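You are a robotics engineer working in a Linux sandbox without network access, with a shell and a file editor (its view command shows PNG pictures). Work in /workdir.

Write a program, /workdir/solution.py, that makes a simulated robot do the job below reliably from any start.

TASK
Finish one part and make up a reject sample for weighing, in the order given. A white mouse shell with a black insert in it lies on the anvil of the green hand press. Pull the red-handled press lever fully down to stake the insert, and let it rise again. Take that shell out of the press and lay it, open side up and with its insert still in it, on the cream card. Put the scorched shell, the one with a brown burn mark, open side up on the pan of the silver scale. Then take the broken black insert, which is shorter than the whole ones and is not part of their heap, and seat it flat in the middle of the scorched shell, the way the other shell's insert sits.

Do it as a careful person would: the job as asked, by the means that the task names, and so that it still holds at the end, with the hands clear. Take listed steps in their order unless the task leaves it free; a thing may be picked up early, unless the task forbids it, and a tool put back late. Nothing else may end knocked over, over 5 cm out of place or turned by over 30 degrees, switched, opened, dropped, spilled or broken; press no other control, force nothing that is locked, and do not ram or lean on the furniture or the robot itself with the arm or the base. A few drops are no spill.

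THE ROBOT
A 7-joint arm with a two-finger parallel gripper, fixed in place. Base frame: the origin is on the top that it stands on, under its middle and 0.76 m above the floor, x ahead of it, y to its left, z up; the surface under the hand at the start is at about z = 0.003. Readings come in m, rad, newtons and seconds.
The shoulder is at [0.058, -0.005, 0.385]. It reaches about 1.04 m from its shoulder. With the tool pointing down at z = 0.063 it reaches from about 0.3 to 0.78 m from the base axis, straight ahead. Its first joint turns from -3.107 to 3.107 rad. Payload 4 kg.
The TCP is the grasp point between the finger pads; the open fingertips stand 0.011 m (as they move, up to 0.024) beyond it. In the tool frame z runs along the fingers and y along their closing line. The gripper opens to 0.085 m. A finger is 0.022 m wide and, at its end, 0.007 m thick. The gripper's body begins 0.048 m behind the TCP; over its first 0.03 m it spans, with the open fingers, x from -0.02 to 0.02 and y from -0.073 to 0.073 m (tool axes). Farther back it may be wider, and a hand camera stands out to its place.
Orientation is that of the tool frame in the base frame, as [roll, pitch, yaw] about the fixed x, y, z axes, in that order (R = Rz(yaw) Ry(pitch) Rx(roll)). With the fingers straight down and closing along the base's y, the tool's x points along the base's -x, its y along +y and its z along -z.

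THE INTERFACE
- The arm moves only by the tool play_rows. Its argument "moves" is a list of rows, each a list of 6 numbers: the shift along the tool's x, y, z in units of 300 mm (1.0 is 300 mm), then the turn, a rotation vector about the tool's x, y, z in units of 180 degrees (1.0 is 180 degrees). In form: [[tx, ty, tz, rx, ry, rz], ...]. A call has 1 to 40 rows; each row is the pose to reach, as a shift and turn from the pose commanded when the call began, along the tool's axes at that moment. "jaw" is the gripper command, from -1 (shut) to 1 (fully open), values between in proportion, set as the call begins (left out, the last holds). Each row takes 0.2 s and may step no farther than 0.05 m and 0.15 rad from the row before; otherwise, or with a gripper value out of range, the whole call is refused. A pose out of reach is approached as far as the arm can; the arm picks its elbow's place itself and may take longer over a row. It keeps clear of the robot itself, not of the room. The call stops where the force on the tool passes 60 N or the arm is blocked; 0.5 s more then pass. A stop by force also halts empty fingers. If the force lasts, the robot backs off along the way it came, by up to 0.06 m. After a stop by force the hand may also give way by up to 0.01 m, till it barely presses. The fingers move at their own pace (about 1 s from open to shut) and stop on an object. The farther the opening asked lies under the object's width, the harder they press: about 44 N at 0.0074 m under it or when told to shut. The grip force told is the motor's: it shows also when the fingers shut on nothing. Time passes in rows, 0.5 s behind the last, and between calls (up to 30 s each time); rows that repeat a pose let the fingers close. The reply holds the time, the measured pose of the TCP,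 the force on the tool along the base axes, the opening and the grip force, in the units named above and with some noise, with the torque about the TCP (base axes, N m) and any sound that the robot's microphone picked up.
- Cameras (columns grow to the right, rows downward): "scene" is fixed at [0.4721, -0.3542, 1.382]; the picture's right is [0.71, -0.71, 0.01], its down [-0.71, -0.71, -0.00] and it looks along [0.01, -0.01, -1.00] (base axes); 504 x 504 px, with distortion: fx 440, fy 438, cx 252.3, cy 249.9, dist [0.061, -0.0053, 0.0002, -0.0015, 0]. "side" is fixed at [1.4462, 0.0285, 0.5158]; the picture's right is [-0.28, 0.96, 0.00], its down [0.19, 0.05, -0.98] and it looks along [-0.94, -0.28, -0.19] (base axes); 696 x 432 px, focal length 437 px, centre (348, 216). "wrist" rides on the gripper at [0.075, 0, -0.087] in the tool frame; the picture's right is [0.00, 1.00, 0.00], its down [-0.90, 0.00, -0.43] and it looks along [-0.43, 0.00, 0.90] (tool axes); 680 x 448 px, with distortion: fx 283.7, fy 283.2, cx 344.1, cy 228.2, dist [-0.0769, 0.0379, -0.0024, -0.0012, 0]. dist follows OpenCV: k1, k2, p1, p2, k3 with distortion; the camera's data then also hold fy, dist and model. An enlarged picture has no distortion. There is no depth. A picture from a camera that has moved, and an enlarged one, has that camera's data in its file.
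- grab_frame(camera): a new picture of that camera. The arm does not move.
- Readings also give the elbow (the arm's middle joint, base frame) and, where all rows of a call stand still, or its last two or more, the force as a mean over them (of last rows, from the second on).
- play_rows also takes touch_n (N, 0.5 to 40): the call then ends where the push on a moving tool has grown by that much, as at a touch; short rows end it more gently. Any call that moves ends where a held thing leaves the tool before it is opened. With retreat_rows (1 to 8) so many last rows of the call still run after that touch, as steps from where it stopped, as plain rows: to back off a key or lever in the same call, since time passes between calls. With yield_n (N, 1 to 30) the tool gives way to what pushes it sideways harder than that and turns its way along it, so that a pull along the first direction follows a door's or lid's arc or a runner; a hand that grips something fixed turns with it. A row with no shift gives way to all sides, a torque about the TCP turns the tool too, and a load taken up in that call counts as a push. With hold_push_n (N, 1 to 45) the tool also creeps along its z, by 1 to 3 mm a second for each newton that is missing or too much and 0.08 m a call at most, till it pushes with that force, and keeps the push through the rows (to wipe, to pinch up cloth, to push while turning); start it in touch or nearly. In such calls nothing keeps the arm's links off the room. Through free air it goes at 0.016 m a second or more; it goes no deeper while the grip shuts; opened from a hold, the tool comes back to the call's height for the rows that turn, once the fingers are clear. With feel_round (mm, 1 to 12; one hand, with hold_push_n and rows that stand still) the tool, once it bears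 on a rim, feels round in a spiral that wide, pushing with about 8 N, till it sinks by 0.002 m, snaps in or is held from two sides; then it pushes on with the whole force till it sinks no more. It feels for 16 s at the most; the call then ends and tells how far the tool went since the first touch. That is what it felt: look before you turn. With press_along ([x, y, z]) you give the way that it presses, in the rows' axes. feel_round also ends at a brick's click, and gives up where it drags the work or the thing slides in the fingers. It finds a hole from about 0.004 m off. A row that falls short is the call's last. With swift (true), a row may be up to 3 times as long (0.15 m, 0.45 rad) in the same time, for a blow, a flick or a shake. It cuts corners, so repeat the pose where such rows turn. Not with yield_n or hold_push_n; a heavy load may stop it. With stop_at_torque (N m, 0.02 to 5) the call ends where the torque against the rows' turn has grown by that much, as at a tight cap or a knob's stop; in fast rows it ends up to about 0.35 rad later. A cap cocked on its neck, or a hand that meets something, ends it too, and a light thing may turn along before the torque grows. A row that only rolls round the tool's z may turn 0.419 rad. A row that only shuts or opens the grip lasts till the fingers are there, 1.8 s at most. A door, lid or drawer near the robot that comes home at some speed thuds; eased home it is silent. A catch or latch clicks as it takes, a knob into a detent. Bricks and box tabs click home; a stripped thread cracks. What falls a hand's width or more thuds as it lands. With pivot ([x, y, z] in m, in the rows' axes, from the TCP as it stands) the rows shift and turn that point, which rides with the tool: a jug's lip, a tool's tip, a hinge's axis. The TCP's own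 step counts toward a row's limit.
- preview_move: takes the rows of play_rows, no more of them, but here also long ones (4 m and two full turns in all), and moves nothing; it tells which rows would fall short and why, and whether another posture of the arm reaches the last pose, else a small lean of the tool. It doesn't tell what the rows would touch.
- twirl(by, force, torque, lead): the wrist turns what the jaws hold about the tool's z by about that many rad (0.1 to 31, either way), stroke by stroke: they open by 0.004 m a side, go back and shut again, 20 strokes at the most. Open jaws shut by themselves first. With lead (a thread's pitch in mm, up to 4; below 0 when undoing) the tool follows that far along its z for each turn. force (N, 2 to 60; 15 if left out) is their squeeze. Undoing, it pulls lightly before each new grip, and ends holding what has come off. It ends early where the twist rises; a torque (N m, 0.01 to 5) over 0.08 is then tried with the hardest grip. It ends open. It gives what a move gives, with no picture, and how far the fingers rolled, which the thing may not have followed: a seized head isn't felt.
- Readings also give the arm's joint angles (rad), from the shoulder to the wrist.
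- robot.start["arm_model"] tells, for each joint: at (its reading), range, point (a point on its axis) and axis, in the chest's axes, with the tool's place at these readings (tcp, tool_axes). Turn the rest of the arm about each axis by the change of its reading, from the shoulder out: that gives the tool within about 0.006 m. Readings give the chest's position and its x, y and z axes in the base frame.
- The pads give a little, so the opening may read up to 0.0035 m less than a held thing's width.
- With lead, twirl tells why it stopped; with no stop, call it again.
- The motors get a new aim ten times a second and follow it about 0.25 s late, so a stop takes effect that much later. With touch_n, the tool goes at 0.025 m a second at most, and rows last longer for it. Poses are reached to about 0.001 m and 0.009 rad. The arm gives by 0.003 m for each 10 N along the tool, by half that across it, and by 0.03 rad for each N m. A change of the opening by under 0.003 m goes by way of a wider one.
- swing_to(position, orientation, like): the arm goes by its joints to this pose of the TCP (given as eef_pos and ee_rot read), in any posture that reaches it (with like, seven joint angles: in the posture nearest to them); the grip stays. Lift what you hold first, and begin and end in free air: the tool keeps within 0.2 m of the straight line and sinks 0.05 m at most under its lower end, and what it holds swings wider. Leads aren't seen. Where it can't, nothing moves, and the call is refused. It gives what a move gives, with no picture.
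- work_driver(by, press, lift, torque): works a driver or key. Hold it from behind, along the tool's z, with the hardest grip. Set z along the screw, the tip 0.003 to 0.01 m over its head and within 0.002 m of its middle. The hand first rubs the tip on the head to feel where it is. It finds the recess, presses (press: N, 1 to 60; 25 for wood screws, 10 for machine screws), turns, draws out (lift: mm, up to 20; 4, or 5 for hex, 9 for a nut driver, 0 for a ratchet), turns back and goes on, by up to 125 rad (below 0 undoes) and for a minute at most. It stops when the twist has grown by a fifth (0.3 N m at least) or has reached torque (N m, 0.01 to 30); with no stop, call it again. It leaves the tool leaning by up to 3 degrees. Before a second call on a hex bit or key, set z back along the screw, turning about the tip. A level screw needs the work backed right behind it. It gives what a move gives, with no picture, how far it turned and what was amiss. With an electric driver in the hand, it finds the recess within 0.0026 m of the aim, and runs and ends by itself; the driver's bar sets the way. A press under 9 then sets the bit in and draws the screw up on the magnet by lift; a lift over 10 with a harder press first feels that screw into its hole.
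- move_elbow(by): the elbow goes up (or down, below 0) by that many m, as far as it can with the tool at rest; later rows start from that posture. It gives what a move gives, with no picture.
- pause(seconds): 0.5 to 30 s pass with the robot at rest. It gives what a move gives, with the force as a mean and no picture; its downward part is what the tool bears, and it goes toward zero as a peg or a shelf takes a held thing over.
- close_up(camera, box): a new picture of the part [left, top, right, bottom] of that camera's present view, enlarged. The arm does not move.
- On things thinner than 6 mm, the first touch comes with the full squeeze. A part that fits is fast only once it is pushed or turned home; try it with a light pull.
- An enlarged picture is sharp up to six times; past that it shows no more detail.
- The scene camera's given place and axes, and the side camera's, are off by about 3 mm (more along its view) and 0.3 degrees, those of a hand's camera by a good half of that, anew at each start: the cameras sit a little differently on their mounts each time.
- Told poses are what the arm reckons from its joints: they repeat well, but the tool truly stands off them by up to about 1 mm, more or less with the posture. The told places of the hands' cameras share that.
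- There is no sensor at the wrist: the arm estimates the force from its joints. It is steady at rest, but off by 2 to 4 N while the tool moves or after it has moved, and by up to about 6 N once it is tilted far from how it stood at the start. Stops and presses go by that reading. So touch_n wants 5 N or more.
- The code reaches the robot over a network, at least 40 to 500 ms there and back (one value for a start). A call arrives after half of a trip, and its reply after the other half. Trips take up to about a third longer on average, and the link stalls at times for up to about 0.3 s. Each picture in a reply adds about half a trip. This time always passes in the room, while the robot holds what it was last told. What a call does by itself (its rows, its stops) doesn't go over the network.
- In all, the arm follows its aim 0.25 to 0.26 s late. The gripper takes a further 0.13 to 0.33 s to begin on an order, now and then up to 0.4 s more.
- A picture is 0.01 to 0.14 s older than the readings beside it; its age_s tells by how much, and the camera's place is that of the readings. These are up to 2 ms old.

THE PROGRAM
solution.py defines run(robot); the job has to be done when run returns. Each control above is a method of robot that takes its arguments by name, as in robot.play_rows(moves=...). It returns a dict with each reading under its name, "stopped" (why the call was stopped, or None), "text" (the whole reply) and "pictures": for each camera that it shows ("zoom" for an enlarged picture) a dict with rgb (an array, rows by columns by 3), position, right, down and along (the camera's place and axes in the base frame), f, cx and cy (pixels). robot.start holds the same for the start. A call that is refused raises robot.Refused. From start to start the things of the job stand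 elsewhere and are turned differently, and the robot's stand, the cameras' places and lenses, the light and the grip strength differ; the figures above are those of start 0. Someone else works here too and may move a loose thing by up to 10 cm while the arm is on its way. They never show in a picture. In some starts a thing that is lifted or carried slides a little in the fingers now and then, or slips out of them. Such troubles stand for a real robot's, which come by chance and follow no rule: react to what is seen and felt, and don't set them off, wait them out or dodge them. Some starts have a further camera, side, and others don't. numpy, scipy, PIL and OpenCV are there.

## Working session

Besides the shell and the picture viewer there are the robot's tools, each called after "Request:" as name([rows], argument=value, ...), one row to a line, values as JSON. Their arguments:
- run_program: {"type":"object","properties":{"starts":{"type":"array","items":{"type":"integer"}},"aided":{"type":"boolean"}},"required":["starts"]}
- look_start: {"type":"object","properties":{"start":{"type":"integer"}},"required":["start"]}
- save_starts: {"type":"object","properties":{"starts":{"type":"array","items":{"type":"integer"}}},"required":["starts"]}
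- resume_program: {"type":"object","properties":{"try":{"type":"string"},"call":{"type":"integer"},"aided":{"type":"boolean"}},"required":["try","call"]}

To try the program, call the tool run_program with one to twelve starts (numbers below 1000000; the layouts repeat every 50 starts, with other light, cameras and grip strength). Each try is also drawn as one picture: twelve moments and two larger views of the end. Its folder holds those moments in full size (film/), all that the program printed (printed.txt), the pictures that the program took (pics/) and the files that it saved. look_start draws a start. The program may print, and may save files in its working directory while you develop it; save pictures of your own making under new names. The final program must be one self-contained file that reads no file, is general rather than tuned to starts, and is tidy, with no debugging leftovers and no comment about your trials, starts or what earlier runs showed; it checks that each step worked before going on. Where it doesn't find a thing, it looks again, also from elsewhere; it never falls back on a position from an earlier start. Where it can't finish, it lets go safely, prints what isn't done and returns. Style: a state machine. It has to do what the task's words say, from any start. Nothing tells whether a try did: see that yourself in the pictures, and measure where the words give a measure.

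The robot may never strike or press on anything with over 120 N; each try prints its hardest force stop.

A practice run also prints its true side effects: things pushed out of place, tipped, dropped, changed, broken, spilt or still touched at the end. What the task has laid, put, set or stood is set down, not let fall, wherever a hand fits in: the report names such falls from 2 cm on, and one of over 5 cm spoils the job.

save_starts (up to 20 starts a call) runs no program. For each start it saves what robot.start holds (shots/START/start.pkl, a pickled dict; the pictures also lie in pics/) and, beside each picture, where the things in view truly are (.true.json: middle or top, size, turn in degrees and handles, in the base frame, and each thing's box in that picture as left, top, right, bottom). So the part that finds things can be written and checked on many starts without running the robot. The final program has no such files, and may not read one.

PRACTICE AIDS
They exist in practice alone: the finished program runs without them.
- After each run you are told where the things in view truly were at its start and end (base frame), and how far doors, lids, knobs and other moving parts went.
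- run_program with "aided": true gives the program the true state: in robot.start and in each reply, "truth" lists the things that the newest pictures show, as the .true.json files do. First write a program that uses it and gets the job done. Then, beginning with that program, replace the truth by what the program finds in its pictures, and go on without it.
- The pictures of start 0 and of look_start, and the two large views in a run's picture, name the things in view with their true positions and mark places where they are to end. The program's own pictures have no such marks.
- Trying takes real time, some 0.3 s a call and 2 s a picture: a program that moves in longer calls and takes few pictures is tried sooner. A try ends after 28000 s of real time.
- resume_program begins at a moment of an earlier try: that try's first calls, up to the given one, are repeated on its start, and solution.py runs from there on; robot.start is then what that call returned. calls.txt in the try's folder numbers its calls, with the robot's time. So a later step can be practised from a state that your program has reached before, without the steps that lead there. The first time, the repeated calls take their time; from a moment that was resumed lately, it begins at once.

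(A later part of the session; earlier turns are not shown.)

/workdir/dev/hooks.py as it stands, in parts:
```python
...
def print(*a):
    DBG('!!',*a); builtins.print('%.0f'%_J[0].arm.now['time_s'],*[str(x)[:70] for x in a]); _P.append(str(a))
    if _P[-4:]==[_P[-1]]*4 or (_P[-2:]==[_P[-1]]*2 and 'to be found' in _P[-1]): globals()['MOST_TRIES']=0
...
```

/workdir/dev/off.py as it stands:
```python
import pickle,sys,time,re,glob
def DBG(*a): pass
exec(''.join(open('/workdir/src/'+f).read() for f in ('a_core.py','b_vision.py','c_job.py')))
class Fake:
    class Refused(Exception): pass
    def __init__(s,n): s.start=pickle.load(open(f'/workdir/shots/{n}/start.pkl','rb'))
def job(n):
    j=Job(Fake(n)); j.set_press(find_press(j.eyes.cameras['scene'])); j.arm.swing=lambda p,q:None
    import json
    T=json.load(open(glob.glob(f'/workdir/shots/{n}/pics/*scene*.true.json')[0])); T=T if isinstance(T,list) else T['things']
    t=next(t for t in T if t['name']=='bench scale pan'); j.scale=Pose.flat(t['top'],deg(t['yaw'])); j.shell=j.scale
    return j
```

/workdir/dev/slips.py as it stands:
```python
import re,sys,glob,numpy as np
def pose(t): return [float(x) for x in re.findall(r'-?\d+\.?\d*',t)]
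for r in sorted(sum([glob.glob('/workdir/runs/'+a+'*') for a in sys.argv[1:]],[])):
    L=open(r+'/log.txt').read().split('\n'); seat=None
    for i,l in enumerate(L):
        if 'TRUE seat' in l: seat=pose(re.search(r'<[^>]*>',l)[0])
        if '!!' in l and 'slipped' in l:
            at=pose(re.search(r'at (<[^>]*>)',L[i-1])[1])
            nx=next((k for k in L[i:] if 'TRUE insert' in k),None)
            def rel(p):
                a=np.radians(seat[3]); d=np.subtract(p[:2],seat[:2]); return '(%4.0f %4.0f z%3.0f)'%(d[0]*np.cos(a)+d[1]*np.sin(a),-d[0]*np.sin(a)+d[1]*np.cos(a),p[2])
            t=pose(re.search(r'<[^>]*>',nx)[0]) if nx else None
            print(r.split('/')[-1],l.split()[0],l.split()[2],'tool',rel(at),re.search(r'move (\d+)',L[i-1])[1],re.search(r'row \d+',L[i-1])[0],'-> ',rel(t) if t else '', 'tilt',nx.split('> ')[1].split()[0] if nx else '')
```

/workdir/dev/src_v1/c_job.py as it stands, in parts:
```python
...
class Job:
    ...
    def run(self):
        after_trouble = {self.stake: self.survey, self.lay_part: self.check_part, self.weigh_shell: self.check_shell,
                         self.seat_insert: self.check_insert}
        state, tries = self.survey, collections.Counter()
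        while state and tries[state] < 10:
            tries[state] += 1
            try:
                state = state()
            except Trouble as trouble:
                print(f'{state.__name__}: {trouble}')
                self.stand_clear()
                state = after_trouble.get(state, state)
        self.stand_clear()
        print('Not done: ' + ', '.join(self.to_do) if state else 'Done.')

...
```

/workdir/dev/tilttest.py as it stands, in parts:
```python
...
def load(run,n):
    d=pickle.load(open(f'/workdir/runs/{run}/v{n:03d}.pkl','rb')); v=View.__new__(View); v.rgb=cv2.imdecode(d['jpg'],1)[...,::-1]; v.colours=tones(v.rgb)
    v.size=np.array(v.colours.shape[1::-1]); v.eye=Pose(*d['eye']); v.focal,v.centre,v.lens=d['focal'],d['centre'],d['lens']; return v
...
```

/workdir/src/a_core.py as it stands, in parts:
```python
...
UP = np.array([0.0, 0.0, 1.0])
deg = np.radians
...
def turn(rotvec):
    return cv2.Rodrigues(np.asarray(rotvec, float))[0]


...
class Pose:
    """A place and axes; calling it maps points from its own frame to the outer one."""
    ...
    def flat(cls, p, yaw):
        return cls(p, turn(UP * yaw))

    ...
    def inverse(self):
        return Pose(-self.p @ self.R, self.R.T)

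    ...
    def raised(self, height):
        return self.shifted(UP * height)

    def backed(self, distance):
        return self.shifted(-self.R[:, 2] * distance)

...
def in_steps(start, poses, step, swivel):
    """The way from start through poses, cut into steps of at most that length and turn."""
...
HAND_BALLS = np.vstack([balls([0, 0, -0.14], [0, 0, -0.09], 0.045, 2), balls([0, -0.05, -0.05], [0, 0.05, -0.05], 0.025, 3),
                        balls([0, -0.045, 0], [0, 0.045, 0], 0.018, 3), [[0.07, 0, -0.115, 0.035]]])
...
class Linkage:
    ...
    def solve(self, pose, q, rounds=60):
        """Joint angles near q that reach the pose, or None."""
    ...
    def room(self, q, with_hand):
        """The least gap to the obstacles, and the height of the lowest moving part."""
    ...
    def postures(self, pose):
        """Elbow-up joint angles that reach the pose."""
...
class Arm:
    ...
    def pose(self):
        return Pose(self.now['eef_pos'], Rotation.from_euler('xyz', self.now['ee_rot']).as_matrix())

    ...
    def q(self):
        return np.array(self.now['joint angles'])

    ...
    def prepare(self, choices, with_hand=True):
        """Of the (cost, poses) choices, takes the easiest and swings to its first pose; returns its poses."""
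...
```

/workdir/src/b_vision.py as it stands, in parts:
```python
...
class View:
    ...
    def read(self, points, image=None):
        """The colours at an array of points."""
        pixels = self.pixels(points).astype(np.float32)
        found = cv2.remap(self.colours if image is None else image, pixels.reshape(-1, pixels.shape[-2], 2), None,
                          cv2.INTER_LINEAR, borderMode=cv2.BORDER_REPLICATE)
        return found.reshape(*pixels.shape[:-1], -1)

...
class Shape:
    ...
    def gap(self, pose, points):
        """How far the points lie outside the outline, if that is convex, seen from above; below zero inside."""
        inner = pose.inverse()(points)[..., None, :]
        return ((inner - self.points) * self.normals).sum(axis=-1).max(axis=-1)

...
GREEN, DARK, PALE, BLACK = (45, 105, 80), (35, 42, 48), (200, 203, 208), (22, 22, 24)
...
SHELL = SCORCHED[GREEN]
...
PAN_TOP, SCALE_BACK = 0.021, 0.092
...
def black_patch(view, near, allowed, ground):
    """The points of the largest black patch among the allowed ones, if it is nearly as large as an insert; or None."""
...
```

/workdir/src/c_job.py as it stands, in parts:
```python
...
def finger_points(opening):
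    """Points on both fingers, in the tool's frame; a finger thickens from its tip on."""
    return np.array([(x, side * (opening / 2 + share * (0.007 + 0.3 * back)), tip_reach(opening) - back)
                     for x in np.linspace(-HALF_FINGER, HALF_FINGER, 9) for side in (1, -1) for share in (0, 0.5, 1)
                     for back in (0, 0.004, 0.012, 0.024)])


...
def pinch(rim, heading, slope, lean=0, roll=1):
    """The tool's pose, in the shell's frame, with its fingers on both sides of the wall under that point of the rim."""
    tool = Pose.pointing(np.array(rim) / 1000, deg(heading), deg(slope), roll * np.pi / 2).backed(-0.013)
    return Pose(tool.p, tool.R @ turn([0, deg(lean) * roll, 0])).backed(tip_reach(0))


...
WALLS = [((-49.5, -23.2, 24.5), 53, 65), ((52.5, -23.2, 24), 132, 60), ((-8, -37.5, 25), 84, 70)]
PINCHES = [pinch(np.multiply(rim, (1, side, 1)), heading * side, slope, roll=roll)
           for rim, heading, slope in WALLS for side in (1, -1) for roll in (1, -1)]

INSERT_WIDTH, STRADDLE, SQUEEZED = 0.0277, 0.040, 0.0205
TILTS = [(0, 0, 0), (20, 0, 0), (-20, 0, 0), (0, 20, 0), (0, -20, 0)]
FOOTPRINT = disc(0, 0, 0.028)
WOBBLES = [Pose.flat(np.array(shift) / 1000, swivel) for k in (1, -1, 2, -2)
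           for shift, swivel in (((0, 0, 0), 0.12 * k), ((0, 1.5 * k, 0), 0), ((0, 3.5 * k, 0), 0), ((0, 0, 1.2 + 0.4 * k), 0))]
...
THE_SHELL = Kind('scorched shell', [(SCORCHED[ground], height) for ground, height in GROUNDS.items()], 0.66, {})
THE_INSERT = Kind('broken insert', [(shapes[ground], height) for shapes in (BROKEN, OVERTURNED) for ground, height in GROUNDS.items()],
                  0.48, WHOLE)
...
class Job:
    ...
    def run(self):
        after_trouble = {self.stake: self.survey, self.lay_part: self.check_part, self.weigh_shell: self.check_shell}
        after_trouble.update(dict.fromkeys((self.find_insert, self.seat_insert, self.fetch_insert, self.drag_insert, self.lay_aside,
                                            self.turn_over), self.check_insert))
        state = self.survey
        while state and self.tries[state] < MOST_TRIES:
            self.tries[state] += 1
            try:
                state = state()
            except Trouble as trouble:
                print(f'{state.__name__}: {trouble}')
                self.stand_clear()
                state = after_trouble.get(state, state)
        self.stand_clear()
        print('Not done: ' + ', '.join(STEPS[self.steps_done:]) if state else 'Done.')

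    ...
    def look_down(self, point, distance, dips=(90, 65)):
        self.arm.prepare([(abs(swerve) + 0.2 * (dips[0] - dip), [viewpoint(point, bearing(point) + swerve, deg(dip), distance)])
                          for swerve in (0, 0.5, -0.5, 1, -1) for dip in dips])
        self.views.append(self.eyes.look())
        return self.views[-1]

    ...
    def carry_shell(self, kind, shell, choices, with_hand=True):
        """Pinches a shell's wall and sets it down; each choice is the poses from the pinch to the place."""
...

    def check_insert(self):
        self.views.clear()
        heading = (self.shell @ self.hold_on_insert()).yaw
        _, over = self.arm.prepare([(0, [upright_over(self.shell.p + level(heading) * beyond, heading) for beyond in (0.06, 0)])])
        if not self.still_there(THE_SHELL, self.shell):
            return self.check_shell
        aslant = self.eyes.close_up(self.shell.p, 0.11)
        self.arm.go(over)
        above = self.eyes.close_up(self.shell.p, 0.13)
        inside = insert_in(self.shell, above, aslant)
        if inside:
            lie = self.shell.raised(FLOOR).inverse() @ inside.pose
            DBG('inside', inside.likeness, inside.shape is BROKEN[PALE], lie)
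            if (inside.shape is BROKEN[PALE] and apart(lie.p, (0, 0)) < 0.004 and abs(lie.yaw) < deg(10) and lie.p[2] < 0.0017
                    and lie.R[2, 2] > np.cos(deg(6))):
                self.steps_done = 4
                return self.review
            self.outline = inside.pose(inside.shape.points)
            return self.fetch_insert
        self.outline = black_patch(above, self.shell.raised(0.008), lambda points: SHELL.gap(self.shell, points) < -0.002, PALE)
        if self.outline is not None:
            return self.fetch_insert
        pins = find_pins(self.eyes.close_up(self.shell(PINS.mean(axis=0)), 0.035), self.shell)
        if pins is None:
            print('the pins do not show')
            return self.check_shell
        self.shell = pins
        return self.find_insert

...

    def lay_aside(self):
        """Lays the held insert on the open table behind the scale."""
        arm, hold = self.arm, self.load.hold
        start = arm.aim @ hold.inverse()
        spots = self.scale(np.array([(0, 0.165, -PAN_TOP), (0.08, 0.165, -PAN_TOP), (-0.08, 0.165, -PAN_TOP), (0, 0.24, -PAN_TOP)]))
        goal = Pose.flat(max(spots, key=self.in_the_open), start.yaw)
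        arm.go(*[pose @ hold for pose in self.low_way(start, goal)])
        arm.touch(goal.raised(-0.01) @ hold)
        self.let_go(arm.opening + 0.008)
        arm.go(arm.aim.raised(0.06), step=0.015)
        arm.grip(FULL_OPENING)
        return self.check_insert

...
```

```bash
cd /workdir && cat dev/brief.sh; grep -nE "==|!!|inside|grip |TRUE insert|TRUE seat|depth|patch|probe|in hand" runs/036_start32/log.txt | sed -n '/seat_insert/,$p' | cut -c1-170 | head -120
```

```text
# brief.sh RUN [from-pattern]
r=$(ls -d /workdir/runs/$1* | head -1)
awk "/${2:-==}/{f=1} f" $r/log.txt | grep -E "==|!!|TRUE insert|TRUE tilted|inside|at edge|shows_shell|patch|grip |depth|in hand|probe|still_there|card_shows" | awk '/TRUE/{k=$4 $5 $6 $7; if(k==p) next; p=k; sub(/tool.*/,"")} {print}' | sed 's/  */ /g' | cut -c1-130
203: 244 == seat_insert
204: 247         TRUE insert <488.5 101.5 2.0 y-45.0 t0.0> 0 tool <-17.9 7.2 85.2 y60.2 t25.5>
205: 247         TRUE seat <493.0 -300.0 23.0 y135.0 t0.0>
207: 255         TRUE insert <488.5 101.5 2.0 y-45.0 t0.0> 0 tool <75.7 -0.6 71.2 y-179.9 t0.3>
208: 255         TRUE seat <493.0 -300.0 23.0 y135.0 t0.0>
212: 260 depth -0.1417
217: 276         TRUE insert <544.5 -249.5 55.0 y135.0 t0.0> 0 tool <-0.2 -0.5 22.0 y-179.8 t0.4>
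218: 276         TRUE seat <493.0 -300.0 23.0 y135.0 t0.0>
222: 279 !! seat_insert: it slipped out of the fingers
223: 279 == stand_clear
227: 283 == check_insert
231: 287         TRUE insert <497.5 -299.5 27.0 y135.0 t0.0> 7 tool <17.0 -3.7 66.6 y-179.8 t0.1>
232: 287         TRUE seat <493.0 -300.0 23.0 y135.0 t0.0>
237: 288         TRUE insert <497.5 -299.5 27.0 y135.0 t0.0> 7 tool <17.1 -3.7 66.6 y-179.8 t0.1>
238: 288         TRUE seat <493.0 -300.0 23.0 y135.0 t0.0>
242: 291         TRUE insert <497.5 -299.5 27.0 y135.0 t0.0> 7 tool <78.2 -3.7 67.3 y-179.8 t0.1>
243: 291         TRUE seat <493.0 -300.0 23.0 y135.0 t0.0>
251: 291 inside 0.9771 True <-2.5 -4.0 1.2 y-0.2 t6.9>
252: 291 == fetch_insert
253: 291 grip 1.625 <-6.0 -2.5 27.8 y-97.8 t30.0> 0.03891 0.02825
254: 291 grip 1.963 <-9.2 -7.9 27.8 y-97.8 t0.0> 0.04463 0.03963
255: 291 grip 2.02 <-0.2 9.8 28.3 y-105.3 t30.0> 0.03153 0.02791
256: 291 grip 3.36 <-4.9 -0.8 29.4 y-120.3 t30.0> 0.033 0.02628
258: 303 grip chosen 1.625
261: 308 depth 0.9942
264: 311 !! fetch_insert: the fingers did not get the insert
265: 311 == stand_clear
269: 316 == check_insert
273: 324         TRUE insert <508.0 -294.1 30.0 y142.0 t0.0> 11 tool <20.9 -14.6 63.6 y173.0 t0.1>
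274: 324         TRUE seat <490.0 -293.0 23.0 y137.0 t0.0>
279: 326         TRUE insert <508.0 -294.1 30.0 y142.0 t0.0> 11 tool <20.9 -14.6 63.6 y173.0 t0.1>
280: 326         TRUE seat <490.0 -293.0 23.0 y137.0 t0.0>
284: 328         TRUE insert <508.0 -294.1 30.0 y142.0 t0.0> 11 tool <81.6 -14.9 64.5 y173.5 t0.1>
285: 328         TRUE seat <490.0 -293.0 23.0 y137.0 t0.0>
293: 328 inside 0.9701 True <-6.1 -14.4 3.2 y7.1 t10.6>
294: 328 == fetch_insert
295: 328 grip 1.009 <-4.5 -0.2 29.0 y-112.8 t0.0> 0.03229 0.02632
296: 328 grip 1.384 <-9.9 -10.8 28.2 y-105.3 t30.0> 0.03388 0.02698
297: 328 grip 1.551 <-5.5 2.1 28.2 y-105.3 t30.0> 0.03318 0.02752
298: 328 grip 3.082 <-10.8 -6.4 29.5 y-90.3 t0.0> 0.04123 0.03184
300: 336 grip chosen 1.009
303: 341 depth 2.611
306: 344 !! fetch_insert: the fingers did not get the insert
307: 344 == stand_clear
311: 349 == check_insert
315: 354         TRUE insert <499.6 -291.5 27.0 y134.0 t0.0> 7 tool <13.0 -10.1 67.2 y-178.8 t0.1>
316: 354         TRUE seat <490.0 -291.0 23.0 y137.0 t0.0>
321: 356         TRUE insert <499.6 -291.5 27.0 y134.0 t0.0> 7 tool <13.0 -10.1 67.2 y-178.8 t0.1>
322: 356         TRUE seat <490.0 -291.0 23.0 y137.0 t0.0>
326: 358         TRUE insert <499.6 -291.5 27.0 y134.0 t0.0> 7 tool <74.4 -11.4 66.4 y-178.7 t0.1>
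327: 358         TRUE seat <490.0 -291.0 23.0 y137.0 t0.0>
335: 358 inside 0.9754 True <1.4 -10.5 1.2 y-1.4 t8.9>
336: 358 == fetch_insert
337: 358 grip 1.177 <-2.7 -8.8 28.0 y-105.3 t30.0> 0.03633 0.02845
338: 358 grip 1.813 <-6.1 -5.1 29.0 y-90.3 t30.0> 0.03708 0.03208
339: 358 grip 2.401 <2.1 1.1 28.3 y-112.8 t30.0> 0.0324 0.0258
340: 358 grip 2.993 <-5.3 -4.6 27.4 y-82.8 t0.0> 0.04809 0.03585
342: 370 grip chosen 1.177
345: 375 depth -0.7094
348: 378 !! fetch_insert: the fingers did not get the insert
349: 378 == stand_clear
353: 383 == check_insert
357: 392         TRUE insert <510.0 -288.1 30.0 y142.0 t0.0> 11 tool <18.5 -20.1 63.8 y173.4 t0.1>
358: 392         TRUE seat <491.0 -283.0 23.0 y136.0 t0.0>
361: 392 == check_shell
365: 398         TRUE insert <510.0 -288.1 30.0 y142.0 t0.0> 11 tool <-49.5 -16.0 192.8 y-172.4 t25.4>
366: 398         TRUE seat <491.0 -283.0 23.0 y136.0 t0.0>
370: 400         TRUE insert <510.0 -288.1 30.0 y142.0 t0.0> 11 tool <-49.5 -16.0 192.8 y-172.4 t25.4>
371: 400         TRUE seat <491.0 -283.0 23.0 y136.0 t0.0>
377: 405         TRUE insert <510.0 -288.1 30.0 y142.0 t0.0> 11 tool <-17.9 -18.1 118.5 y-172.6 t25.5>
378: 405         TRUE seat <491.0 -283.0 23.0 y136.0 t0.0>
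382: 407         TRUE insert <510.0 -288.1 30.0 y142.0 t0.0> 11 tool <-17.7 -18.2 118.5 y-172.6 t25.5>
383: 407         TRUE seat <491.0 -283.0 23.0 y136.0 t0.0>
386: 407 == weigh_shell
391: 414         TRUE insert <510.0 -288.1 30.0 y142.0 t0.0> 11 tool <29.1 -53.2 99.1 y137.2 t30.0>
392: 414         TRUE seat <491.0 -283.0 23.0 y136.0 t0.0>
402: 427 == check_shell
406: 432         TRUE insert <507.5 -304.5 28.0 y135.0 t0.0> 1 tool <-44.3 0.4 197.3 y-164.7 t25.3>
407: 432         TRUE seat <494.0 -297.0 23.0 y137.0 t0.0>
411: 433         TRUE insert <507.5 -304.5 28.0 y135.0 t0.0> 1 tool <-44.3 0.4 197.3 y-164.7 t25.3>
412: 433         TRUE seat <494.0 -297.0 23.0 y137.0 t0.0>
418: 439         TRUE insert <507.5 -304.5 28.0 y135.0 t0.0> 1 tool <-1.1 -1.5 105.2 y-164.6 t25.7>
419: 439         TRUE seat <494.0 -297.0 23.0 y137.0 t0.0>
423: 441         TRUE insert <507.5 -304.5 28.0 y135.0 t0.0> 1 tool <-1.1 -1.5 105.2 y-164.6 t25.7>
424: 441         TRUE seat <494.0 -297.0 23.0 y137.0 t0.0>
427: 441 == check_insert
431: 448         TRUE insert <507.5 -304.5 28.0 y135.0 t0.0> 1 tool <29.7 -3.9 66.2 y-177.6 t0.2>
432: 448         TRUE seat <494.0 -297.0 23.0 y137.0 t0.0>
437: 449         TRUE insert <507.5 -304.5 28.0 y135.0 t0.0> 1 tool <29.7 -3.9 66.2 y-177.6 t0.2>
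438: 449         TRUE seat <494.0 -297.0 23.0 y137.0 t0.0>
442: 452         TRUE insert <507.5 -304.5 28.0 y135.0 t0.0> 1 tool <89.9 -2.7 65.7 y-177.0 t0.2>
443: 452         TRUE seat <494.0 -297.0 23.0 y137.0 t0.0>
451: 452 inside 0.9683 True <-14.5 -3.3 2.2 y-2.8 t3.0>
452: 452 == fetch_insert
453: 452 grip 1.731 <-20.1 -1.5 31.2 y-100.1 t30.0> 0.03325 0.02753
454: 452 grip 2.045 <-16.6 6.5 31.3 y-107.6 t30.0> 0.03107 0.02457
455: 452 grip 2.96 <-12.5 -3.0 30.9 y27.4 t30.0> 0.03805 0.03114
456: 452 grip 2.987 <-15.3 -2.0 29.5 y-122.6 t0.0> 0.0412 0.03419
458: 462 grip chosen 1.731
461: 467 depth 1.282
464: 470 !! fetch_insert: the fingers did not get the insert
465: 470 == stand_clear
469: 474 == stand_clear
473: 478 !! Not done: seating the broken insert, the last check
```

```bash
cd /workdir && python3 dev/slips.py 036; grep -h "patch" runs/036_start*/log.txt | awk '{print $3}' | sort -n | tr '\n' ' '; cat dev/show2.py
```

```text
036_start24 90 lay_part: tool (-234 -312 z148) 4 row 11 ->  ( -62   93 z  2) tilt 0
036_start27 298 seat_insert: tool (   1  -87 z 52) 36 row 36 ->  (   0 -116 z  2) tilt 180
036_start27 500 seat_insert: tool (  -1 -134 z 31) 36 row 26 ->  (   2 -140 z  2) tilt 0
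036_start32 279 seat_insert: tool (  -0  -28 z 78) 10 row 8 ->  (  -3   -4 z 27) tilt 7
036_start33 400 seat_insert: tool (  32 -148 z 31) 40 row 28 ->  (  35 -150 z  2) tilt 0
036_start35 192 weigh_shell: tool (  47  -95 z 68) 3 row 8 ->  (-274 -146 z  2) tilt 0
036_start35 337 seat_insert: tool (-226  292 z 49) 45 row 4 ->  (-228  294 z  2) tilt 0
10.25 11 14.75 24.5 28.25 30.5 30.75 45.5 69.75 71.75 77.25 78.75 81 99 100.2 100.5 108.5 116 122 135.5 140 159.7 212 237.5 237.5 249 import sys,pickle,cv2,numpy as np
exec(open('/workdir/dev/vis.py').read())
ims=[]
for a in sys.argv[1].split(','):
    r,n=a.split(':'); d=pickle.load(open(f'/workdir/runs/{r}/v{int(n):03d}.pkl','rb')); im=cv2.imdecode(d['jpg'],1); cv2.putText(im,a,(4,24),0,0.9,(0,255,255),2); ims.append(im)
sheet_of(ims,cols=int(sys.argv[2]),w=int(sys.argv[3]))
```

```bash
cd /workdir && cat > dev/fetchstats.py <<'E'
import glob,re
for f in sorted(glob.glob('/workdir/runs/*/log.txt')):
    L=open(f).read().split('\n'); ins=None
    for i,l in enumerate(L):
        if ' inside ' in l: ins=l.split('inside')[1].strip()
        if '== find_insert' in l: ins=None
        if '== fetch_insert' in l:
            blk=[]
            for m in L[i+1:]:
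                if ' == ' in m: nxt=m.split('==')[1].strip(); break
                blk.append(m)
            gs=[m for m in blk if re.search(r'\d grip [\d.]+ ',m)]
            ch=[m.split()[-1] for m in blk if 'grip chosen' in m]
            g=next((m for m in gs if ch and m.split()[2]==ch[0]),gs[0] if gs else '')
            ops=[re.search(r'op (\S+) (\S+)',m).groups() for m in blk if ' move ' in m]
            d=[m.split()[-1] for m in blk if ' depth ' in m]
            tr=[m.split(':')[-1][:28] for m in blk if '!!' in m]
            if ins: print(f.split('/')[3][:11],ins[5:],'|',' '.join(g.split()[2:]),'d',d[:1],'op',ops[-1][0] if ops else '',tr or nxt)
E
python3 dev/fetchstats.py | cut -c1-190
```

```text
022_start12 3 True <-0.8 0.1 2.5 y3.2 t9.9> | 1.237 1.237 [0.5394, -0.3375, 0.023] 37.5 0.04568 d ['2.777'] op 0.0211 [' the fingers did not get the']
022_start12 5 True <-3.9 -0.4 3.0 y5.1 t12.3> | 2.053 2.952 [0.5393, -0.3426, 0.023] 45 0.04606 d ['2.137'] op 0.0413 lay_aside
023_start8 1 True <0.2 6.0 4.1 y21.7 t14.9> | 0.4365 0.4365 [0.5289, -0.3327, 0.023] 45 0.04365 d ['3.366'] op 0.0216 [' the fingers did not get the']
025_start8 1 True <1.4 0.4 3.6 y3.9 t13.0> |  d ['0.2376'] op 0.0207 [' it slipped out of the finge']
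025_start8 1 True <3.9 -3.7 3.4 y19.5 t12.7> |  d ['1.383'] op 0.0204 [' it slipped out of the finge']
025_start8 3 True <5.9 -9.2 0.2 y4.1 t0.6> | 0.1176 [1.8048, 6.2358, 5.0] 96.79 0.04031 d ['1.999'] op 0.0204 [' the fingers did not get the']
025_start8 5 True <6.8 -6.8 0.8 y5.1 t3.3> |  d ['2.298'] op 0.0204 [' the fingers did not get the']
025_start8 8 True <7.4 -5.6 0.7 y4.5 t1.5> |  d ['0.4267'] op 0.0201 [' the fingers did not get the']
025_start8 3 True <5.9 -5.8 1.3 y3.6 t4.5> |  d ['3.063'] op 0.0213 [' the fingers did not get the']
027_start8 1 False <0.3 -6.9 2.3 y-176.8 t3.3> | 1.535 <-4.3 -2.4 27.3 y74.5 t0.0> 0.04884 0.04384 d ['-0.5524'] op 0.0355 [' the fingers did not get the']
027_start8 5 False <-1.5 -8.5 1.8 y176.2 t4.8> | 2.353 <-10.5 -6.6 29.9 y74.5 t30.0> 0.0416 0.03582 d ['-0.9228'] op 0.042 lay_aside
027_start8 4 True <4.5 4.7 4.0 y17.6 t12.3> | 0.8213 <3.4 4.0 27.6 y74.5 t30.0> 0.04104 0.03604 d ['0.9822'] op 0.0299 [' the fingers did not get the']
027_start8 1 True <6.3 8.5 4.8 y43.2 t4.4> | 0.1264 <6.0 0.4 28.3 y89.5 t0.0> 0.04066 0.03566 d ['-0.4695'] op 0.0376 lay_aside
028_start8 8 True <9.6 1.1 3.2 y-16.0 t14.6> | 1.545 <1.0 -0.3 27.4 y78.4 t30.0> 0.04328 0.03753 d ['0.9996'] op 0.0417 lay_aside
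028_start8 4 True <-3.4 -2.0 2.6 y23.0 t8.1> | 0.211 <-5.2 -6.0 28.2 y78.4 t0.0> 0.04105 0.03605 d ['-0.4286'] op 0.0372 lay_aside
036_start32 1 True <-2.5 -4.0 1.2 y-0.2 t6.9> | 1.625 <-6.0 -2.5 27.8 y-97.8 t30.0> 0.03891 0.02825 d ['0.9942'] op 0.0207 [' the fingers did not get the']
036_start32 1 True <-6.1 -14.4 3.2 y7.1 t10.6> | 1.009 <-4.5 -0.2 29.0 y-112.8 t0.0> 0.03229 0.02632 d ['2.611'] op 0.0199 [' the fingers did not get the']
036_start32 4 True <1.4 -10.5 1.2 y-1.4 t8.9> | 1.177 <-2.7 -8.8 28.0 y-105.3 t30.0> 0.03633 0.02845 d ['-0.7094'] op 0.0207 [' the fingers did not get the']
036_start32 3 True <-14.5 -3.3 2.2 y-2.8 t3.0> | 1.731 <-20.1 -1.5 31.2 y-100.1 t30.0> 0.03325 0.02753 d ['1.282'] op 0.0207 [' the fingers did not get the']
```

```bash
cd /workdir && sed -n 228,300p runs/036_start32/log.txt | grep -v TRUE | cut -c1-170; ls runs/036_start32 | head -80 | tr '\n' ' '
```

```text
 286      swing <482.5 -289.4 94.0 y-44.7 t0.0> [-0.65, 0.88, -0.07, 1.61, 0.09, 0.65, -0.26]
 287      spot view43 BURN_MARK [[0.753 <497.4 -304.1 21.0 y135.3 t0.0>]]
 287    still_there scorched shell <493.1 -299.9 21.0 y135.3 t0.0> -> True
 289      move 1 <439.9 -247.1 94.0 y-44.7 t0.0> at <439.3 -246.7 94.4 y-44.8 t0.2> op 0.085 0 F [1.6 0.6 0.9]  
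 291    fit [view45] BROKENp <497.7 -299.0 23.0 y135.3 t0.0> 0.00156 -> [<497.6 -299.0 23.0 y135.0 t0.0> 0.9824]
 291    fit [view45] BROKENp <450.8 -294.6 23.0 y-59.7 t0.0> 0.00156 -> [<453.4 -294.2 23.0 y-50.2 t0.0> 0.3275]
 291    fit [view45] OVERTURNEDp <497.7 -299.0 23.0 y135.3 t0.0> 0.00156 -> [<497.7 -299.0 23.0 y135.2 t0.0> 0.6937]
 291    fit [view45] OVERTURNEDp <490.2 -253.1 23.0 y-142.2 t0.0> 0.00156 -> [<489.5 -252.1 23.0 y-139.6 t0.0> 0.3838]
 291    fit [view45 view44] BROKENp <497.6 -299.0 23.0 y135.0 t0.0> 0.00156 -> [<497.7 -298.9 24.2 y135.0 t3.1> 0.963]
 291    fit [view45 view44] BROKENp <497.6 -299.0 26.0 y135.0 t0.0> 0.00156 -> [<497.8 -298.8 24.2 y135.1 t6.9> 0.9771]
 291    fit [view45 view44] BROKENp <497.6 -299.0 29.0 y135.0 t0.0> 0.00156 -> [<497.7 -298.8 24.3 y135.3 t6.6> 0.9754]
 291 inside 0.9771 True <-2.5 -4.0 1.2 y-0.2 t6.9>
 291 == fetch_insert
 291 grip 1.625 <-6.0 -2.5 27.8 y-97.8 t30.0> 0.03891 0.02825
 291 grip 1.963 <-9.2 -7.9 27.8 y-97.8 t0.0> 0.04463 0.03963
 291 grip 2.02 <-0.2 9.8 28.3 y-105.3 t30.0> 0.03153 0.02791
 291 grip 3.36 <-4.9 -0.8 29.4 y-120.3 t30.0> 0.033 0.02628
 303      swing <499.2 -302.4 128.8 y-142.5 t30.0> [-0.24, 1.03, 0.23, 1.26, 0.27, 1.15, -2.24]
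 303 grip chosen 1.625
 305      move 1 <499.2 -302.4 93.8 y-142.5 t30.0> at <499.0 -303.4 93.5 y-142.6 t30.3> op 0.0386 0.1 F [-0.2 -0.4 0.6]  
 308      move 1 <499.2 -302.4 40.8 y-142.5 t30.0> at <499.6 -303.8 49.8 y-142.6 t30.3> op 0.0386 0 F [-0.2 -0.3 -0.1] stopped in row 11: the force on the tool changed b 
 308 depth 0.9942
 309      move 1 <499.2 -302.4 49.8 y-142.5 t30.0> at <498.2 -301.0 50.4 y-142.5 t29.8> op 0.0386 0.5 F [-0.1 -1.2 1]  
 311      move 1 <498.9 -301.9 50.0 y-142.5 t29.9> at <499.1 -301.7 51.8 y-142.7 t29.9> op 0.0207 0.7 F [0 -1.5 3.3]  
 311 !! fetch_insert: the fingers did not get the insert
 311 == stand_clear
 313      move 1 <499.0 -301.9 50.5 y-142.6 t29.9> at <499.1 -301.5 49.8 y-142.7 t29.9> op 0.0289 0 F [-0.2 0.4 0.9]  
 314      move 1 <522.7 -283.5 102.3 y-142.6 t29.9> at <522.2 -283.3 102.0 y-142.7 t29.8> op 0.0289 0.1 F [1.1 -0.7 0.1]  
 316      move 1 <534.4 -274.3 128.2 y-142.6 t29.9> at <534.0 -274.0 128.7 y-142.4 t29.8> op 0.085 0 F [-0.1 0.7 0.3]  
 316 == check_insert
 323      swing <482.5 -289.4 94.0 y-44.7 t0.0> [-0.65, 0.88, -0.08, 1.62, 0.1, 0.64, -0.26]
 324      spot view46 BURN_MARK [[0.7469 <495.2 -293.6 21.0 y145.3 t0.0>]]
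 324    still_there scorched shell <493.1 -299.9 21.0 y135.3 t0.0> -> True
 327      move 1 <439.9 -247.1 94.0 y-44.7 t0.0> at <439.5 -247.6 94.6 y-44.5 t0.3> op 0.085 0.1 F [-0.5 -0.7 0.6]  
 328    fit [view48] BROKENp <507.8 -294.3 23.0 y142.8 t0.0> 0.00156 -> [<507.4 -294.2 23.0 y142.1 t0.0> 0.8486]
 328    fit [view48] BROKENp <474.6 -268.8 23.0 y-14.7 t0.0> 0.00156 -> [<471.5 -267.2 23.0 y-8.3 t0.0> 0.3908]
 328    fit [view48] OVERTURNEDp <514.3 -300.7 23.0 y127.8 t0.0> 0.00156 -> [<514.1 -301.0 23.0 y127.4 t0.0> 0.669]
 328    fit [view48] OVERTURNEDp <450.8 -292.8 23.0 y112.8 t0.0> 0.00156 -> [<449.6 -291.6 23.0 y110.4 t0.0> 0.3275]
 328    fit [view48 view47] BROKENp <507.4 -294.2 23.0 y142.1 t0.0> 0.00156 -> [<507.6 -294.0 26.2 y142.4 t10.6> 0.9701]
 328    fit [view48 view47] BROKENp <507.4 -294.2 26.0 y142.1 t0.0> 0.00156 -> [<507.6 -294.1 26.1 y142.3 t9.8> 0.9683]
 328    fit [view48 view47] BROKENp <507.4 -294.2 29.0 y142.1 t0.0> 0.00156 -> [<507.6 -294.1 26.1 y142.4 t10.0> 0.9701]
 328 inside 0.9701 True <-6.1 -14.4 3.2 y7.1 t10.6>
 328 == fetch_insert
 328 grip 1.009 <-4.5 -0.2 29.0 y-112.8 t0.0> 0.03229 0.02632
 328 grip 1.384 <-9.9 -10.8 28.2 y-105.3 t30.0> 0.03388 0.02698
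 328 grip 1.551 <-5.5 2.1 28.2 y-105.3 t30.0> 0.03318 0.02752
 328 grip 3.082 <-10.8 -6.4 29.5 y-90.3 t0.0> 0.04123 0.03184
 336      swing <496.5 -302.9 130.0 y22.5 t0.0> [-0.67, 0.84, -0.1, 1.53, 0.11, 0.77, 0.91]
 336 grip chosen 1.009
calls.txt film film.png log.txt pics printed.txt solution.py v000.pkl v001.pkl v002.pkl v003.pkl v004.pkl v005.pkl v006.pkl v007.pkl v008.pkl v009.pkl v010.pkl v011.pkl v012.pkl v013.pkl v014.pkl v015.pkl v016.pkl v017.pkl v018.pkl v019.pkl v020.pkl v021.pkl v022.pkl v023.pkl v024.pkl v025.pkl v026.pkl v027.pkl v028.pkl v029.pkl v030.pkl v031.pkl v032.pkl v033.pkl v034.pkl v035.pkl v036.pkl v037.pkl v038.pkl v039.pkl v040.pkl v041.pkl v042.pkl v043.pkl v044.pkl v045.pkl v046.pkl v047.pkl v048.pkl v049.pkl v050.pkl v051.pkl v052.pkl v053.pkl v054.pkl v055.pkl v056.pkl v057.pkl v058.pkl v059.pkl v060.pkl v061.pkl v062.pkl v063.pkl v064.pkl 
```

```bash
cd /workdir && python3 dev/show2.py 036_start32:44,036_start32:45,036_start32:47,036_start32:48 2 700
```

```text
(no output)
```

View /tmp/a.png

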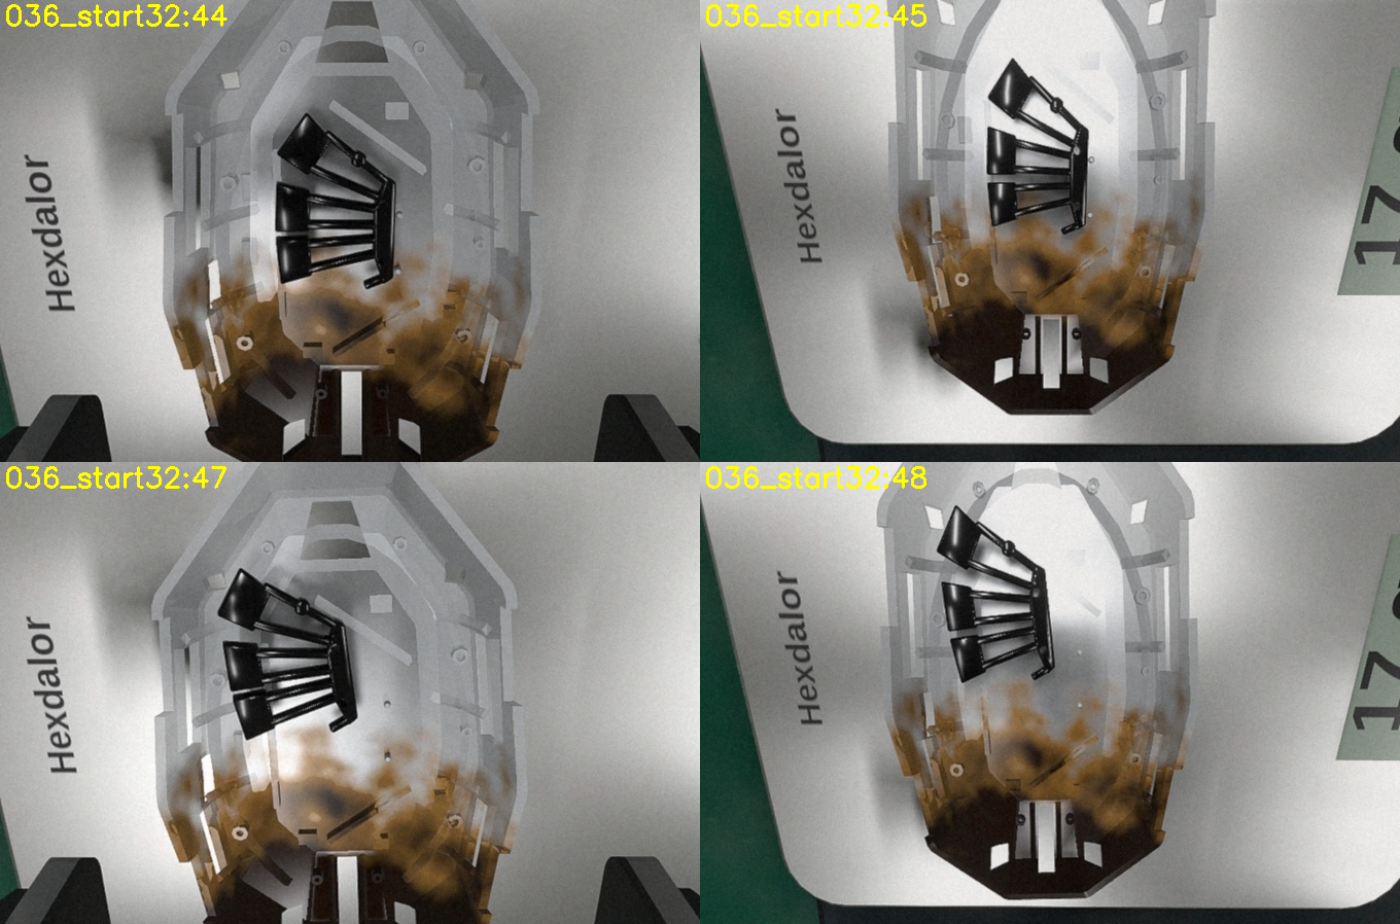

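```bash
cd /workdir && cat dev/slips.py; for r in $(ls runs | cut -c1-3 | sort -u); do python3 dev/slips.py $r 2>/dev/null; done | grep -E "lay_part|weigh_shell" | cut -c1-110
```

```text
import re,sys,glob,numpy as np
def pose(t): return [float(x) for x in re.findall(r'-?\d+\.?\d*',t)]
for r in sorted(sum([glob.glob('/workdir/runs/'+a+'*') for a in sys.argv[1:]],[])):
    L=open(r+'/log.txt').read().split('\n'); seat=None
    for i,l in enumerate(L):
        if 'TRUE seat' in l: seat=pose(re.search(r'<[^>]*>',l)[0])
        if '!!' in l and 'slipped' in l:
            at=pose(re.search(r'at (<[^>]*>)',L[i-1])[1])
            nx=next((k for k in L[i:] if 'TRUE insert' in k),None)
            def rel(p):
                a=np.radians(seat[3]); d=np.subtract(p[:2],seat[:2]); return '(%4.0f %4.0f z%3.0f)'%(d[0]*np.cos(a)+d[1]*np.sin(a),-d[0]*np.sin(a)+d[1]*np.cos(a),p[2])
            t=pose(re.search(r'<[^>]*>',nx)[0]) if nx else None
            print(r.split('/')[-1],l.split()[0],l.split()[2],'tool',rel(at),re.search(r'move (\d+)',L[i-1])[1],re.search(r'row \d+',L[i-1])[0],'-> ',rel(t) if t else '', 'tilt',nx.split('> ')[1].split()[0] if nx else '')
026_start11 96 lay_part: tool ( 269  264 z148) 4 row 11 ->  ( 117  -87 z  2) tilt 0
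026_start13 151 weigh_shell: tool ( 142 -173 z 67) 3 row 14 ->  (-115  -21 z  2) tilt 0
035_start12 206 lay_part: tool ( 161  362 z 46) 3 row 10 ->  ( 218 -173 z  2) tilt 0
035_start12 300 weigh_shell: tool (  73   78 z 65) 9 row 9 ->  ( 218 -173 z  2) tilt 0
035_start13 151 lay_part: tool ( 346 -371 z 85) 3 row 7 ->  (-115  -21 z  2) tilt 0
035_start13 197 lay_part: tool ( 347 -375 z 84) 3 row 7 ->  (-115  -21 z  2) tilt 0
036_start24 90 lay_part: tool (-234 -312 z148) 4 row 11 ->  ( -62   93 z  2) tilt 0
036_start35 192 weigh_shell: tool (  47  -95 z 68) 3 row 8 ->  (-274 -146 z  2) tilt 0
```

```bash
cd /workdir && cp -r src dev/src_v3 && python3 - <<'E'
import re
p='/workdir/src/c_job.py'; s=open(p).read()
s=s.replace('''           for rim, heading, slope in WALLS for side in (1, -1) for roll in (1, -1)]
''','''           for rim, heading, slope in WALLS for side in (1, -1) for roll in (1, -1)]
# For tipping the shell over either end: the tool leans toward that end's lip, so that it ends up leaning the other way.
TIPPING_PINCHES = [(end, pinch((-14 + 9 * end, -side * (38.6 + end), 29.7), 84 * side, 70, lean=45 * end * side, roll=-end * side))
                   for end in (1, -1) for side in (1, -1)]
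LIP = np.array([0.063, 0.0, 0.023])
''')
s=s.replace('''            self.outline = inside.pose(inside.shape.points)
            return self.fetch_insert
        self.outline = black_patch(above, self.shell.raised(0.008), lambda points: SHELL.gap(self.shell, points) < -0.002, PALE)
        if self.outline is not None:
            return self.fetch_insert
''','''            self.outline = inside.pose(inside.shape.points)
            return self.fetch_insert
        if black_patch(above, self.shell.raised(0.008), self.in_pale_part, PALE) is not None:
            return self.tip_out
''')
s=s.replace('''    def check_insert(self):
''','''    def in_pale_part(self, points):
        """Which of the points lie in the scorched shell, clear of its charred end."""
        return (SHELL.gap(self.shell, points) < -0.002) & (self.shell.inverse()(points)[..., 0] < 0.031)

    def check_insert(self):
''')
s=s.replace('''    def lay_aside(self):
        """Lays the held insert on the open table behind the scale."""
        arm, hold = self.arm, self.load.hold
        start = arm.aim @ hold.inverse()
        spots = self.scale(np.array([(0, 0.165, -PAN_TOP), (0.08, 0.165, -PAN_TOP), (-0.08, 0.165, -PAN_TOP), (0, 0.24, -PAN_TOP)]))
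        goal = Pose.flat(max(spots, key=self.in_the_open), start.yaw)
''','''    def open_place(self, back):
        """A free place on the table, about that far behind the scale's middle."""
        return max(self.scale([(x, back + y, -PAN_TOP) for x, y in ((0, 0), (0.08, 0), (-0.08, 0), (0, 0.075))]), key=self.in_the_open)

    def tip_out(self):
        """Tips the insert out of the shell, low over the open table, and puts the shell back."""
        self.look_down(self.scale([0, 0.12, 0]), 0.3)
        shell, goal, choices = self.shell, self.open_place(0.18), []
        home = Pose.flat(self.scale.p, shell.yaw)
        for (end, hold), swivel in itertools.product(TIPPING_PINCHES, deg(np.arange(-135, 136, 45))):
            lip = Pose.flat(LIP * [end, 1, 1], 0)
            tipped = [Pose(goal + UP * height, turn(UP * (shell.yaw + swivel)) @ turn([0, end * deg(angle), 0])) @ lip.inverse()
                      for angle, height in ((0, 0.055), (35, 0.028), (70, 0.008), (105, 0.008), (105, 0.03), (0, 0.06))]
            way = [shell, shell.raised(0.011), *tipped, home.raised(0.011), home.raised(0.008), home]
            choices.append((0.2 * abs(swivel) + 0.3 * (end > 0), [pose @ hold for pose in way]))
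        self.places[THE_INSERT.name] = goal
        self.carry_shell(THE_SHELL, shell, choices)
        return self.check_shell

    def lay_aside(self):
        """Lays the held insert on the open table behind the scale."""
        arm, hold = self.arm, self.load.hold
        start = arm.aim @ hold.inverse()
        goal = Pose.flat(self.open_place(0.165), start.yaw)
''')
s=s.replace("self.weigh_shell: self.check_shell}","self.weigh_shell: self.check_shell,\n                         self.tip_out: self.check_shell}")
open(p,'w').write(s)
E
cat > dev/tiptest.py <<'E'
exec(open('/workdir/dev/off.py').read())
for end,h in TIPPING_PINCHES: print(end,np.round(h.p*1000,1),'z',np.round(h.R[:,2],2),'x',np.round(h.R[:,0],2),'lowest tip',np.round(h(finger_points(0.018))[:,2].min()*1000,1))
for n in map(int,sys.argv[1:]):
  for e in (0,np.pi):
    j=job(n); j.shell=j.scale@Pose.flat([0,0,0],e); j.look_down=lambda *a:None; j.in_the_open=lambda p:True
    def cs(kind,shell,choices):
        ch=[(c,[p[0].backed(0.13),p[0].backed(0.04),*p,p[-1].backed(0.06)]) for c,p in choices]
        t=time.time()
        try: b=j.arm.prepare(ch)
        except Trouble as x: print(n,e,x,'%.0fs'%(time.time()-t)); return
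        k=next(k for k,c in enumerate(ch) if c[1] is b); low=min((q(HAND_BALLS[:,:3])[:,2]-HAND_BALLS[:,3]).min() for q in b[4:-4])
        print(n,round(e),'end',TIPPING_PINCHES[k//7][0],'swivel',(k%7-3)*45,'low %.0f'%(low*1000),'%.0fs'%(time.time()-t))
    j.carry_shell=cs; j.tip_out()
E
python3 dev/tiptest.py 0 1 2 3 4 5
```

```text
1 [-22.2 -39.2  33.6] z [ 0.73  0.17 -0.66] x [-0.68  0.31 -0.66] lowest tip 4.6
1 [-22.2  39.2  33.6] z [ 0.73 -0.17 -0.66] x [-0.68 -0.31 -0.66] lowest tip 4.6
-1 [ -6.1 -40.8  33.6] z [-0.68  0.31 -0.66] x [ 0.73  0.17 -0.66] lowest tip 4.6
-1 [-6.1 40.8 33.6] z [-0.68 -0.31 -0.66] x [ 0.73 -0.17 -0.66] lowest tip 4.6
0 0 end 1 swivel 90 low 32 4s
0 3 end -1 swivel 90 low 32 4s
1 0 end 1 swivel 90 low 32 4s
1 3 end -1 swivel 90 low 32 4s
2 0 end 1 swivel 90 low 32 4s
2 3 end -1 swivel 90 low 32 4s
3 0 out of reach 4s
3 3 end -1 swivel 90 low 32 5s
4 0 end 1 swivel 90 low 32 3s
4 3 end -1 swivel 90 low 32 4s
5 0 end 1 swivel 90 low 32 3s
5 3 end -1 swivel 90 low 32 4s
```

```bash
cd /workdir && sed -i 's/roll=-end \* side))/roll=end * side))/' src/c_job.py && python3 dev/tiptest.py 0 1 2 3 4 5 6 7 8 9 10 11
```

```text
1 [-22.2 -39.2  33.6] z [ 0.73  0.17 -0.66] x [ 0.68 -0.31  0.66] lowest tip 4.6
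1 [-22.2  39.2  33.6] z [ 0.73 -0.17 -0.66] x [0.68 0.31 0.66] lowest tip 4.6
-1 [ -6.1 -40.8  33.6] z [-0.68  0.31 -0.66] x [-0.73 -0.17  0.66] lowest tip 4.6
-1 [-6.1 40.8 33.6] z [-0.68 -0.31 -0.66] x [-0.73  0.17  0.66] lowest tip 4.6
0 0 end 1 swivel 90 low 32 4s
0 3 end -1 swivel 90 low 19 4s
1 0 end 1 swivel 90 low 32 4s
1 3 end -1 swivel 90 low 19 4s
2 0 end 1 swivel 90 low 32 4s
2 3 end -1 swivel 90 low 19 5s
3 0 out of reach 4s
3 3 end -1 swivel 90 low 19 5s
4 0 end 1 swivel 90 low 32 3s
4 3 end -1 swivel 90 low 19 5s
5 0 end 1 swivel 90 low 32 3s
5 3 end -1 swivel 90 low 19 5s
6 0 end 1 swivel 90 low 32 4s
6 3 end -1 swivel 90 low 19 4s
7 0 end 1 swivel 90 low 32 4s
7 3 end -1 swivel 90 low 19 4s
8 0 out of reach 4s
8 3 end -1 swivel 90 low 19 5s
9 0 out of reach 4s
9 3 end -1 swivel 90 low 19 5s
10 0 end 1 swivel 90 low 32 4s
10 3 end -1 swivel 90 low 19 4s
11 0 out of reach 4s
11 3 end -1 swivel 135 low 19 4s
```

```bash
cd /workdir && cat > dev/tiptest2.py <<'E'
exec(open('/workdir/dev/off.py').read())
n=int(sys.argv[1]); e=float(sys.argv[2])
j=job(n); j.shell=j.scale@Pose.flat([0,0,0],e); j.look_down=lambda *a:None; j.in_the_open=lambda p:True
print(j.scale.p,np.degrees(j.scale.yaw),j.press.p)
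L=j.arm.linkage
def cs(kind,shell,choices):
    for k,(c,p) in enumerate(choices):
        poses=[p[0].backed(0.13),p[0].backed(0.04),*p,p[-1].backed(0.06)]; way=in_steps(poses[0],poses,0.05,0.15); out=[]
        for q in L.postures(poses[0]):
            why='ok'
            for i,pose in enumerate(way):
                b,q=q,L.solve(pose,q,25)
                if q is None: why='ik%d%s'%(i,np.round(b,1)); break
                g,lo=L.room(q,False); g=L.room(q,True)[0]
                if g<0.012: why='gap%d'%i; break
                if lo<0.06: why='low%d'%i; break
                if np.abs(q-b).max()>0.7: why='jump%d'%i; break
            out.append(why)
        print(TIPPING_PINCHES[k//7][0],k//7%2,(k%7-3)*45,len(way),out[:3])
j.carry_shell=cs; j.tip_out()
E
python3 dev/tiptest2.py 3 0 | cut -c1-170
```

```text
[ 0.529 -0.334  0.021] -45.0 [ 6.46249211e-01 -6.44451315e-01 -5.55111512e-17]
1 0 -135 70 []
1 0 -90 60 []
1 0 -45 50 []
1 0 0 46 []
1 0 45 50 []
1 0 90 60 []
1 0 135 70 []
1 1 -135 70 ['ik13[-0.1  1.6  0.1  0.3  0.6  1.7 -1.7]', 'ik13[ 0.   1.7  1.5  0.3 -0.7  1.7 -1.4]', 'ik13[-0.1  1.6  0.2  0.3 -2.6 -1.7  1.5]']
1 1 -90 60 ['ik12[ 0.   1.5  0.1  0.4  0.7  1.6 -1.7]', 'ik12[ 0.2  1.7  1.5  0.5 -0.7  1.6 -1.3]', 'ik12[ 0.   1.5  0.2  0.4 -2.6 -1.6  1.5]']
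1 1 -45 50 ['ik20[-0.4  1.5 -0.5  0.1  0.3  1.8 -0.9]', 'ik20[-0.3  1.5  1.   0.1 -1.2  1.8 -0.8]', 'ik20[-0.4  1.5 -0.4  0.1 -3.  -1.8  2.2]']
1 1 0 46 ['ik18[-0.3  1.4 -0.6  0.4  0.5  1.7 -0.3]', 'ik18[-0.1  1.4  0.6  0.4 -0.6  1.7 -0. ]', 'ik18[-0.3  1.4 -0.5  0.4 -2.7 -1.7  2.8]']
1 1 45 50 ['ik21[ 0.   1.4  0.9  0.6  2.5 -1.6 -2.4]', 'ik21[-0.3  1.4 -0.5  0.6  0.7  1.6  0.3]', 'ik21[-0.2  1.3 -0.   0.6  0.2  1.6  0.5]']
1 1 90 60 ['ik30[ 0.2  1.6  0.9  0.4  3.  -1.7 -1.9]', 'ik30[ 0.2  1.7  1.4  0.4  2.5 -1.8 -1.8]', 'ik30[ 0.2  1.6  1.1  0.4  2.8 -1.7 -1.8]']
1 1 135 70 ['gap19', 'gap19', 'gap19']
-1 0 -135 70 []
-1 0 -90 60 []
-1 0 -45 50 []
-1 0 0 46 []
-1 0 45 50 []
-1 0 90 60 []
-1 0 135 70 []
-1 1 -135 70 []
-1 1 -90 60 []
-1 1 -45 50 []
-1 1 0 46 []
-1 1 45 50 []
-1 1 90 60 []
-1 1 135 70 []
```

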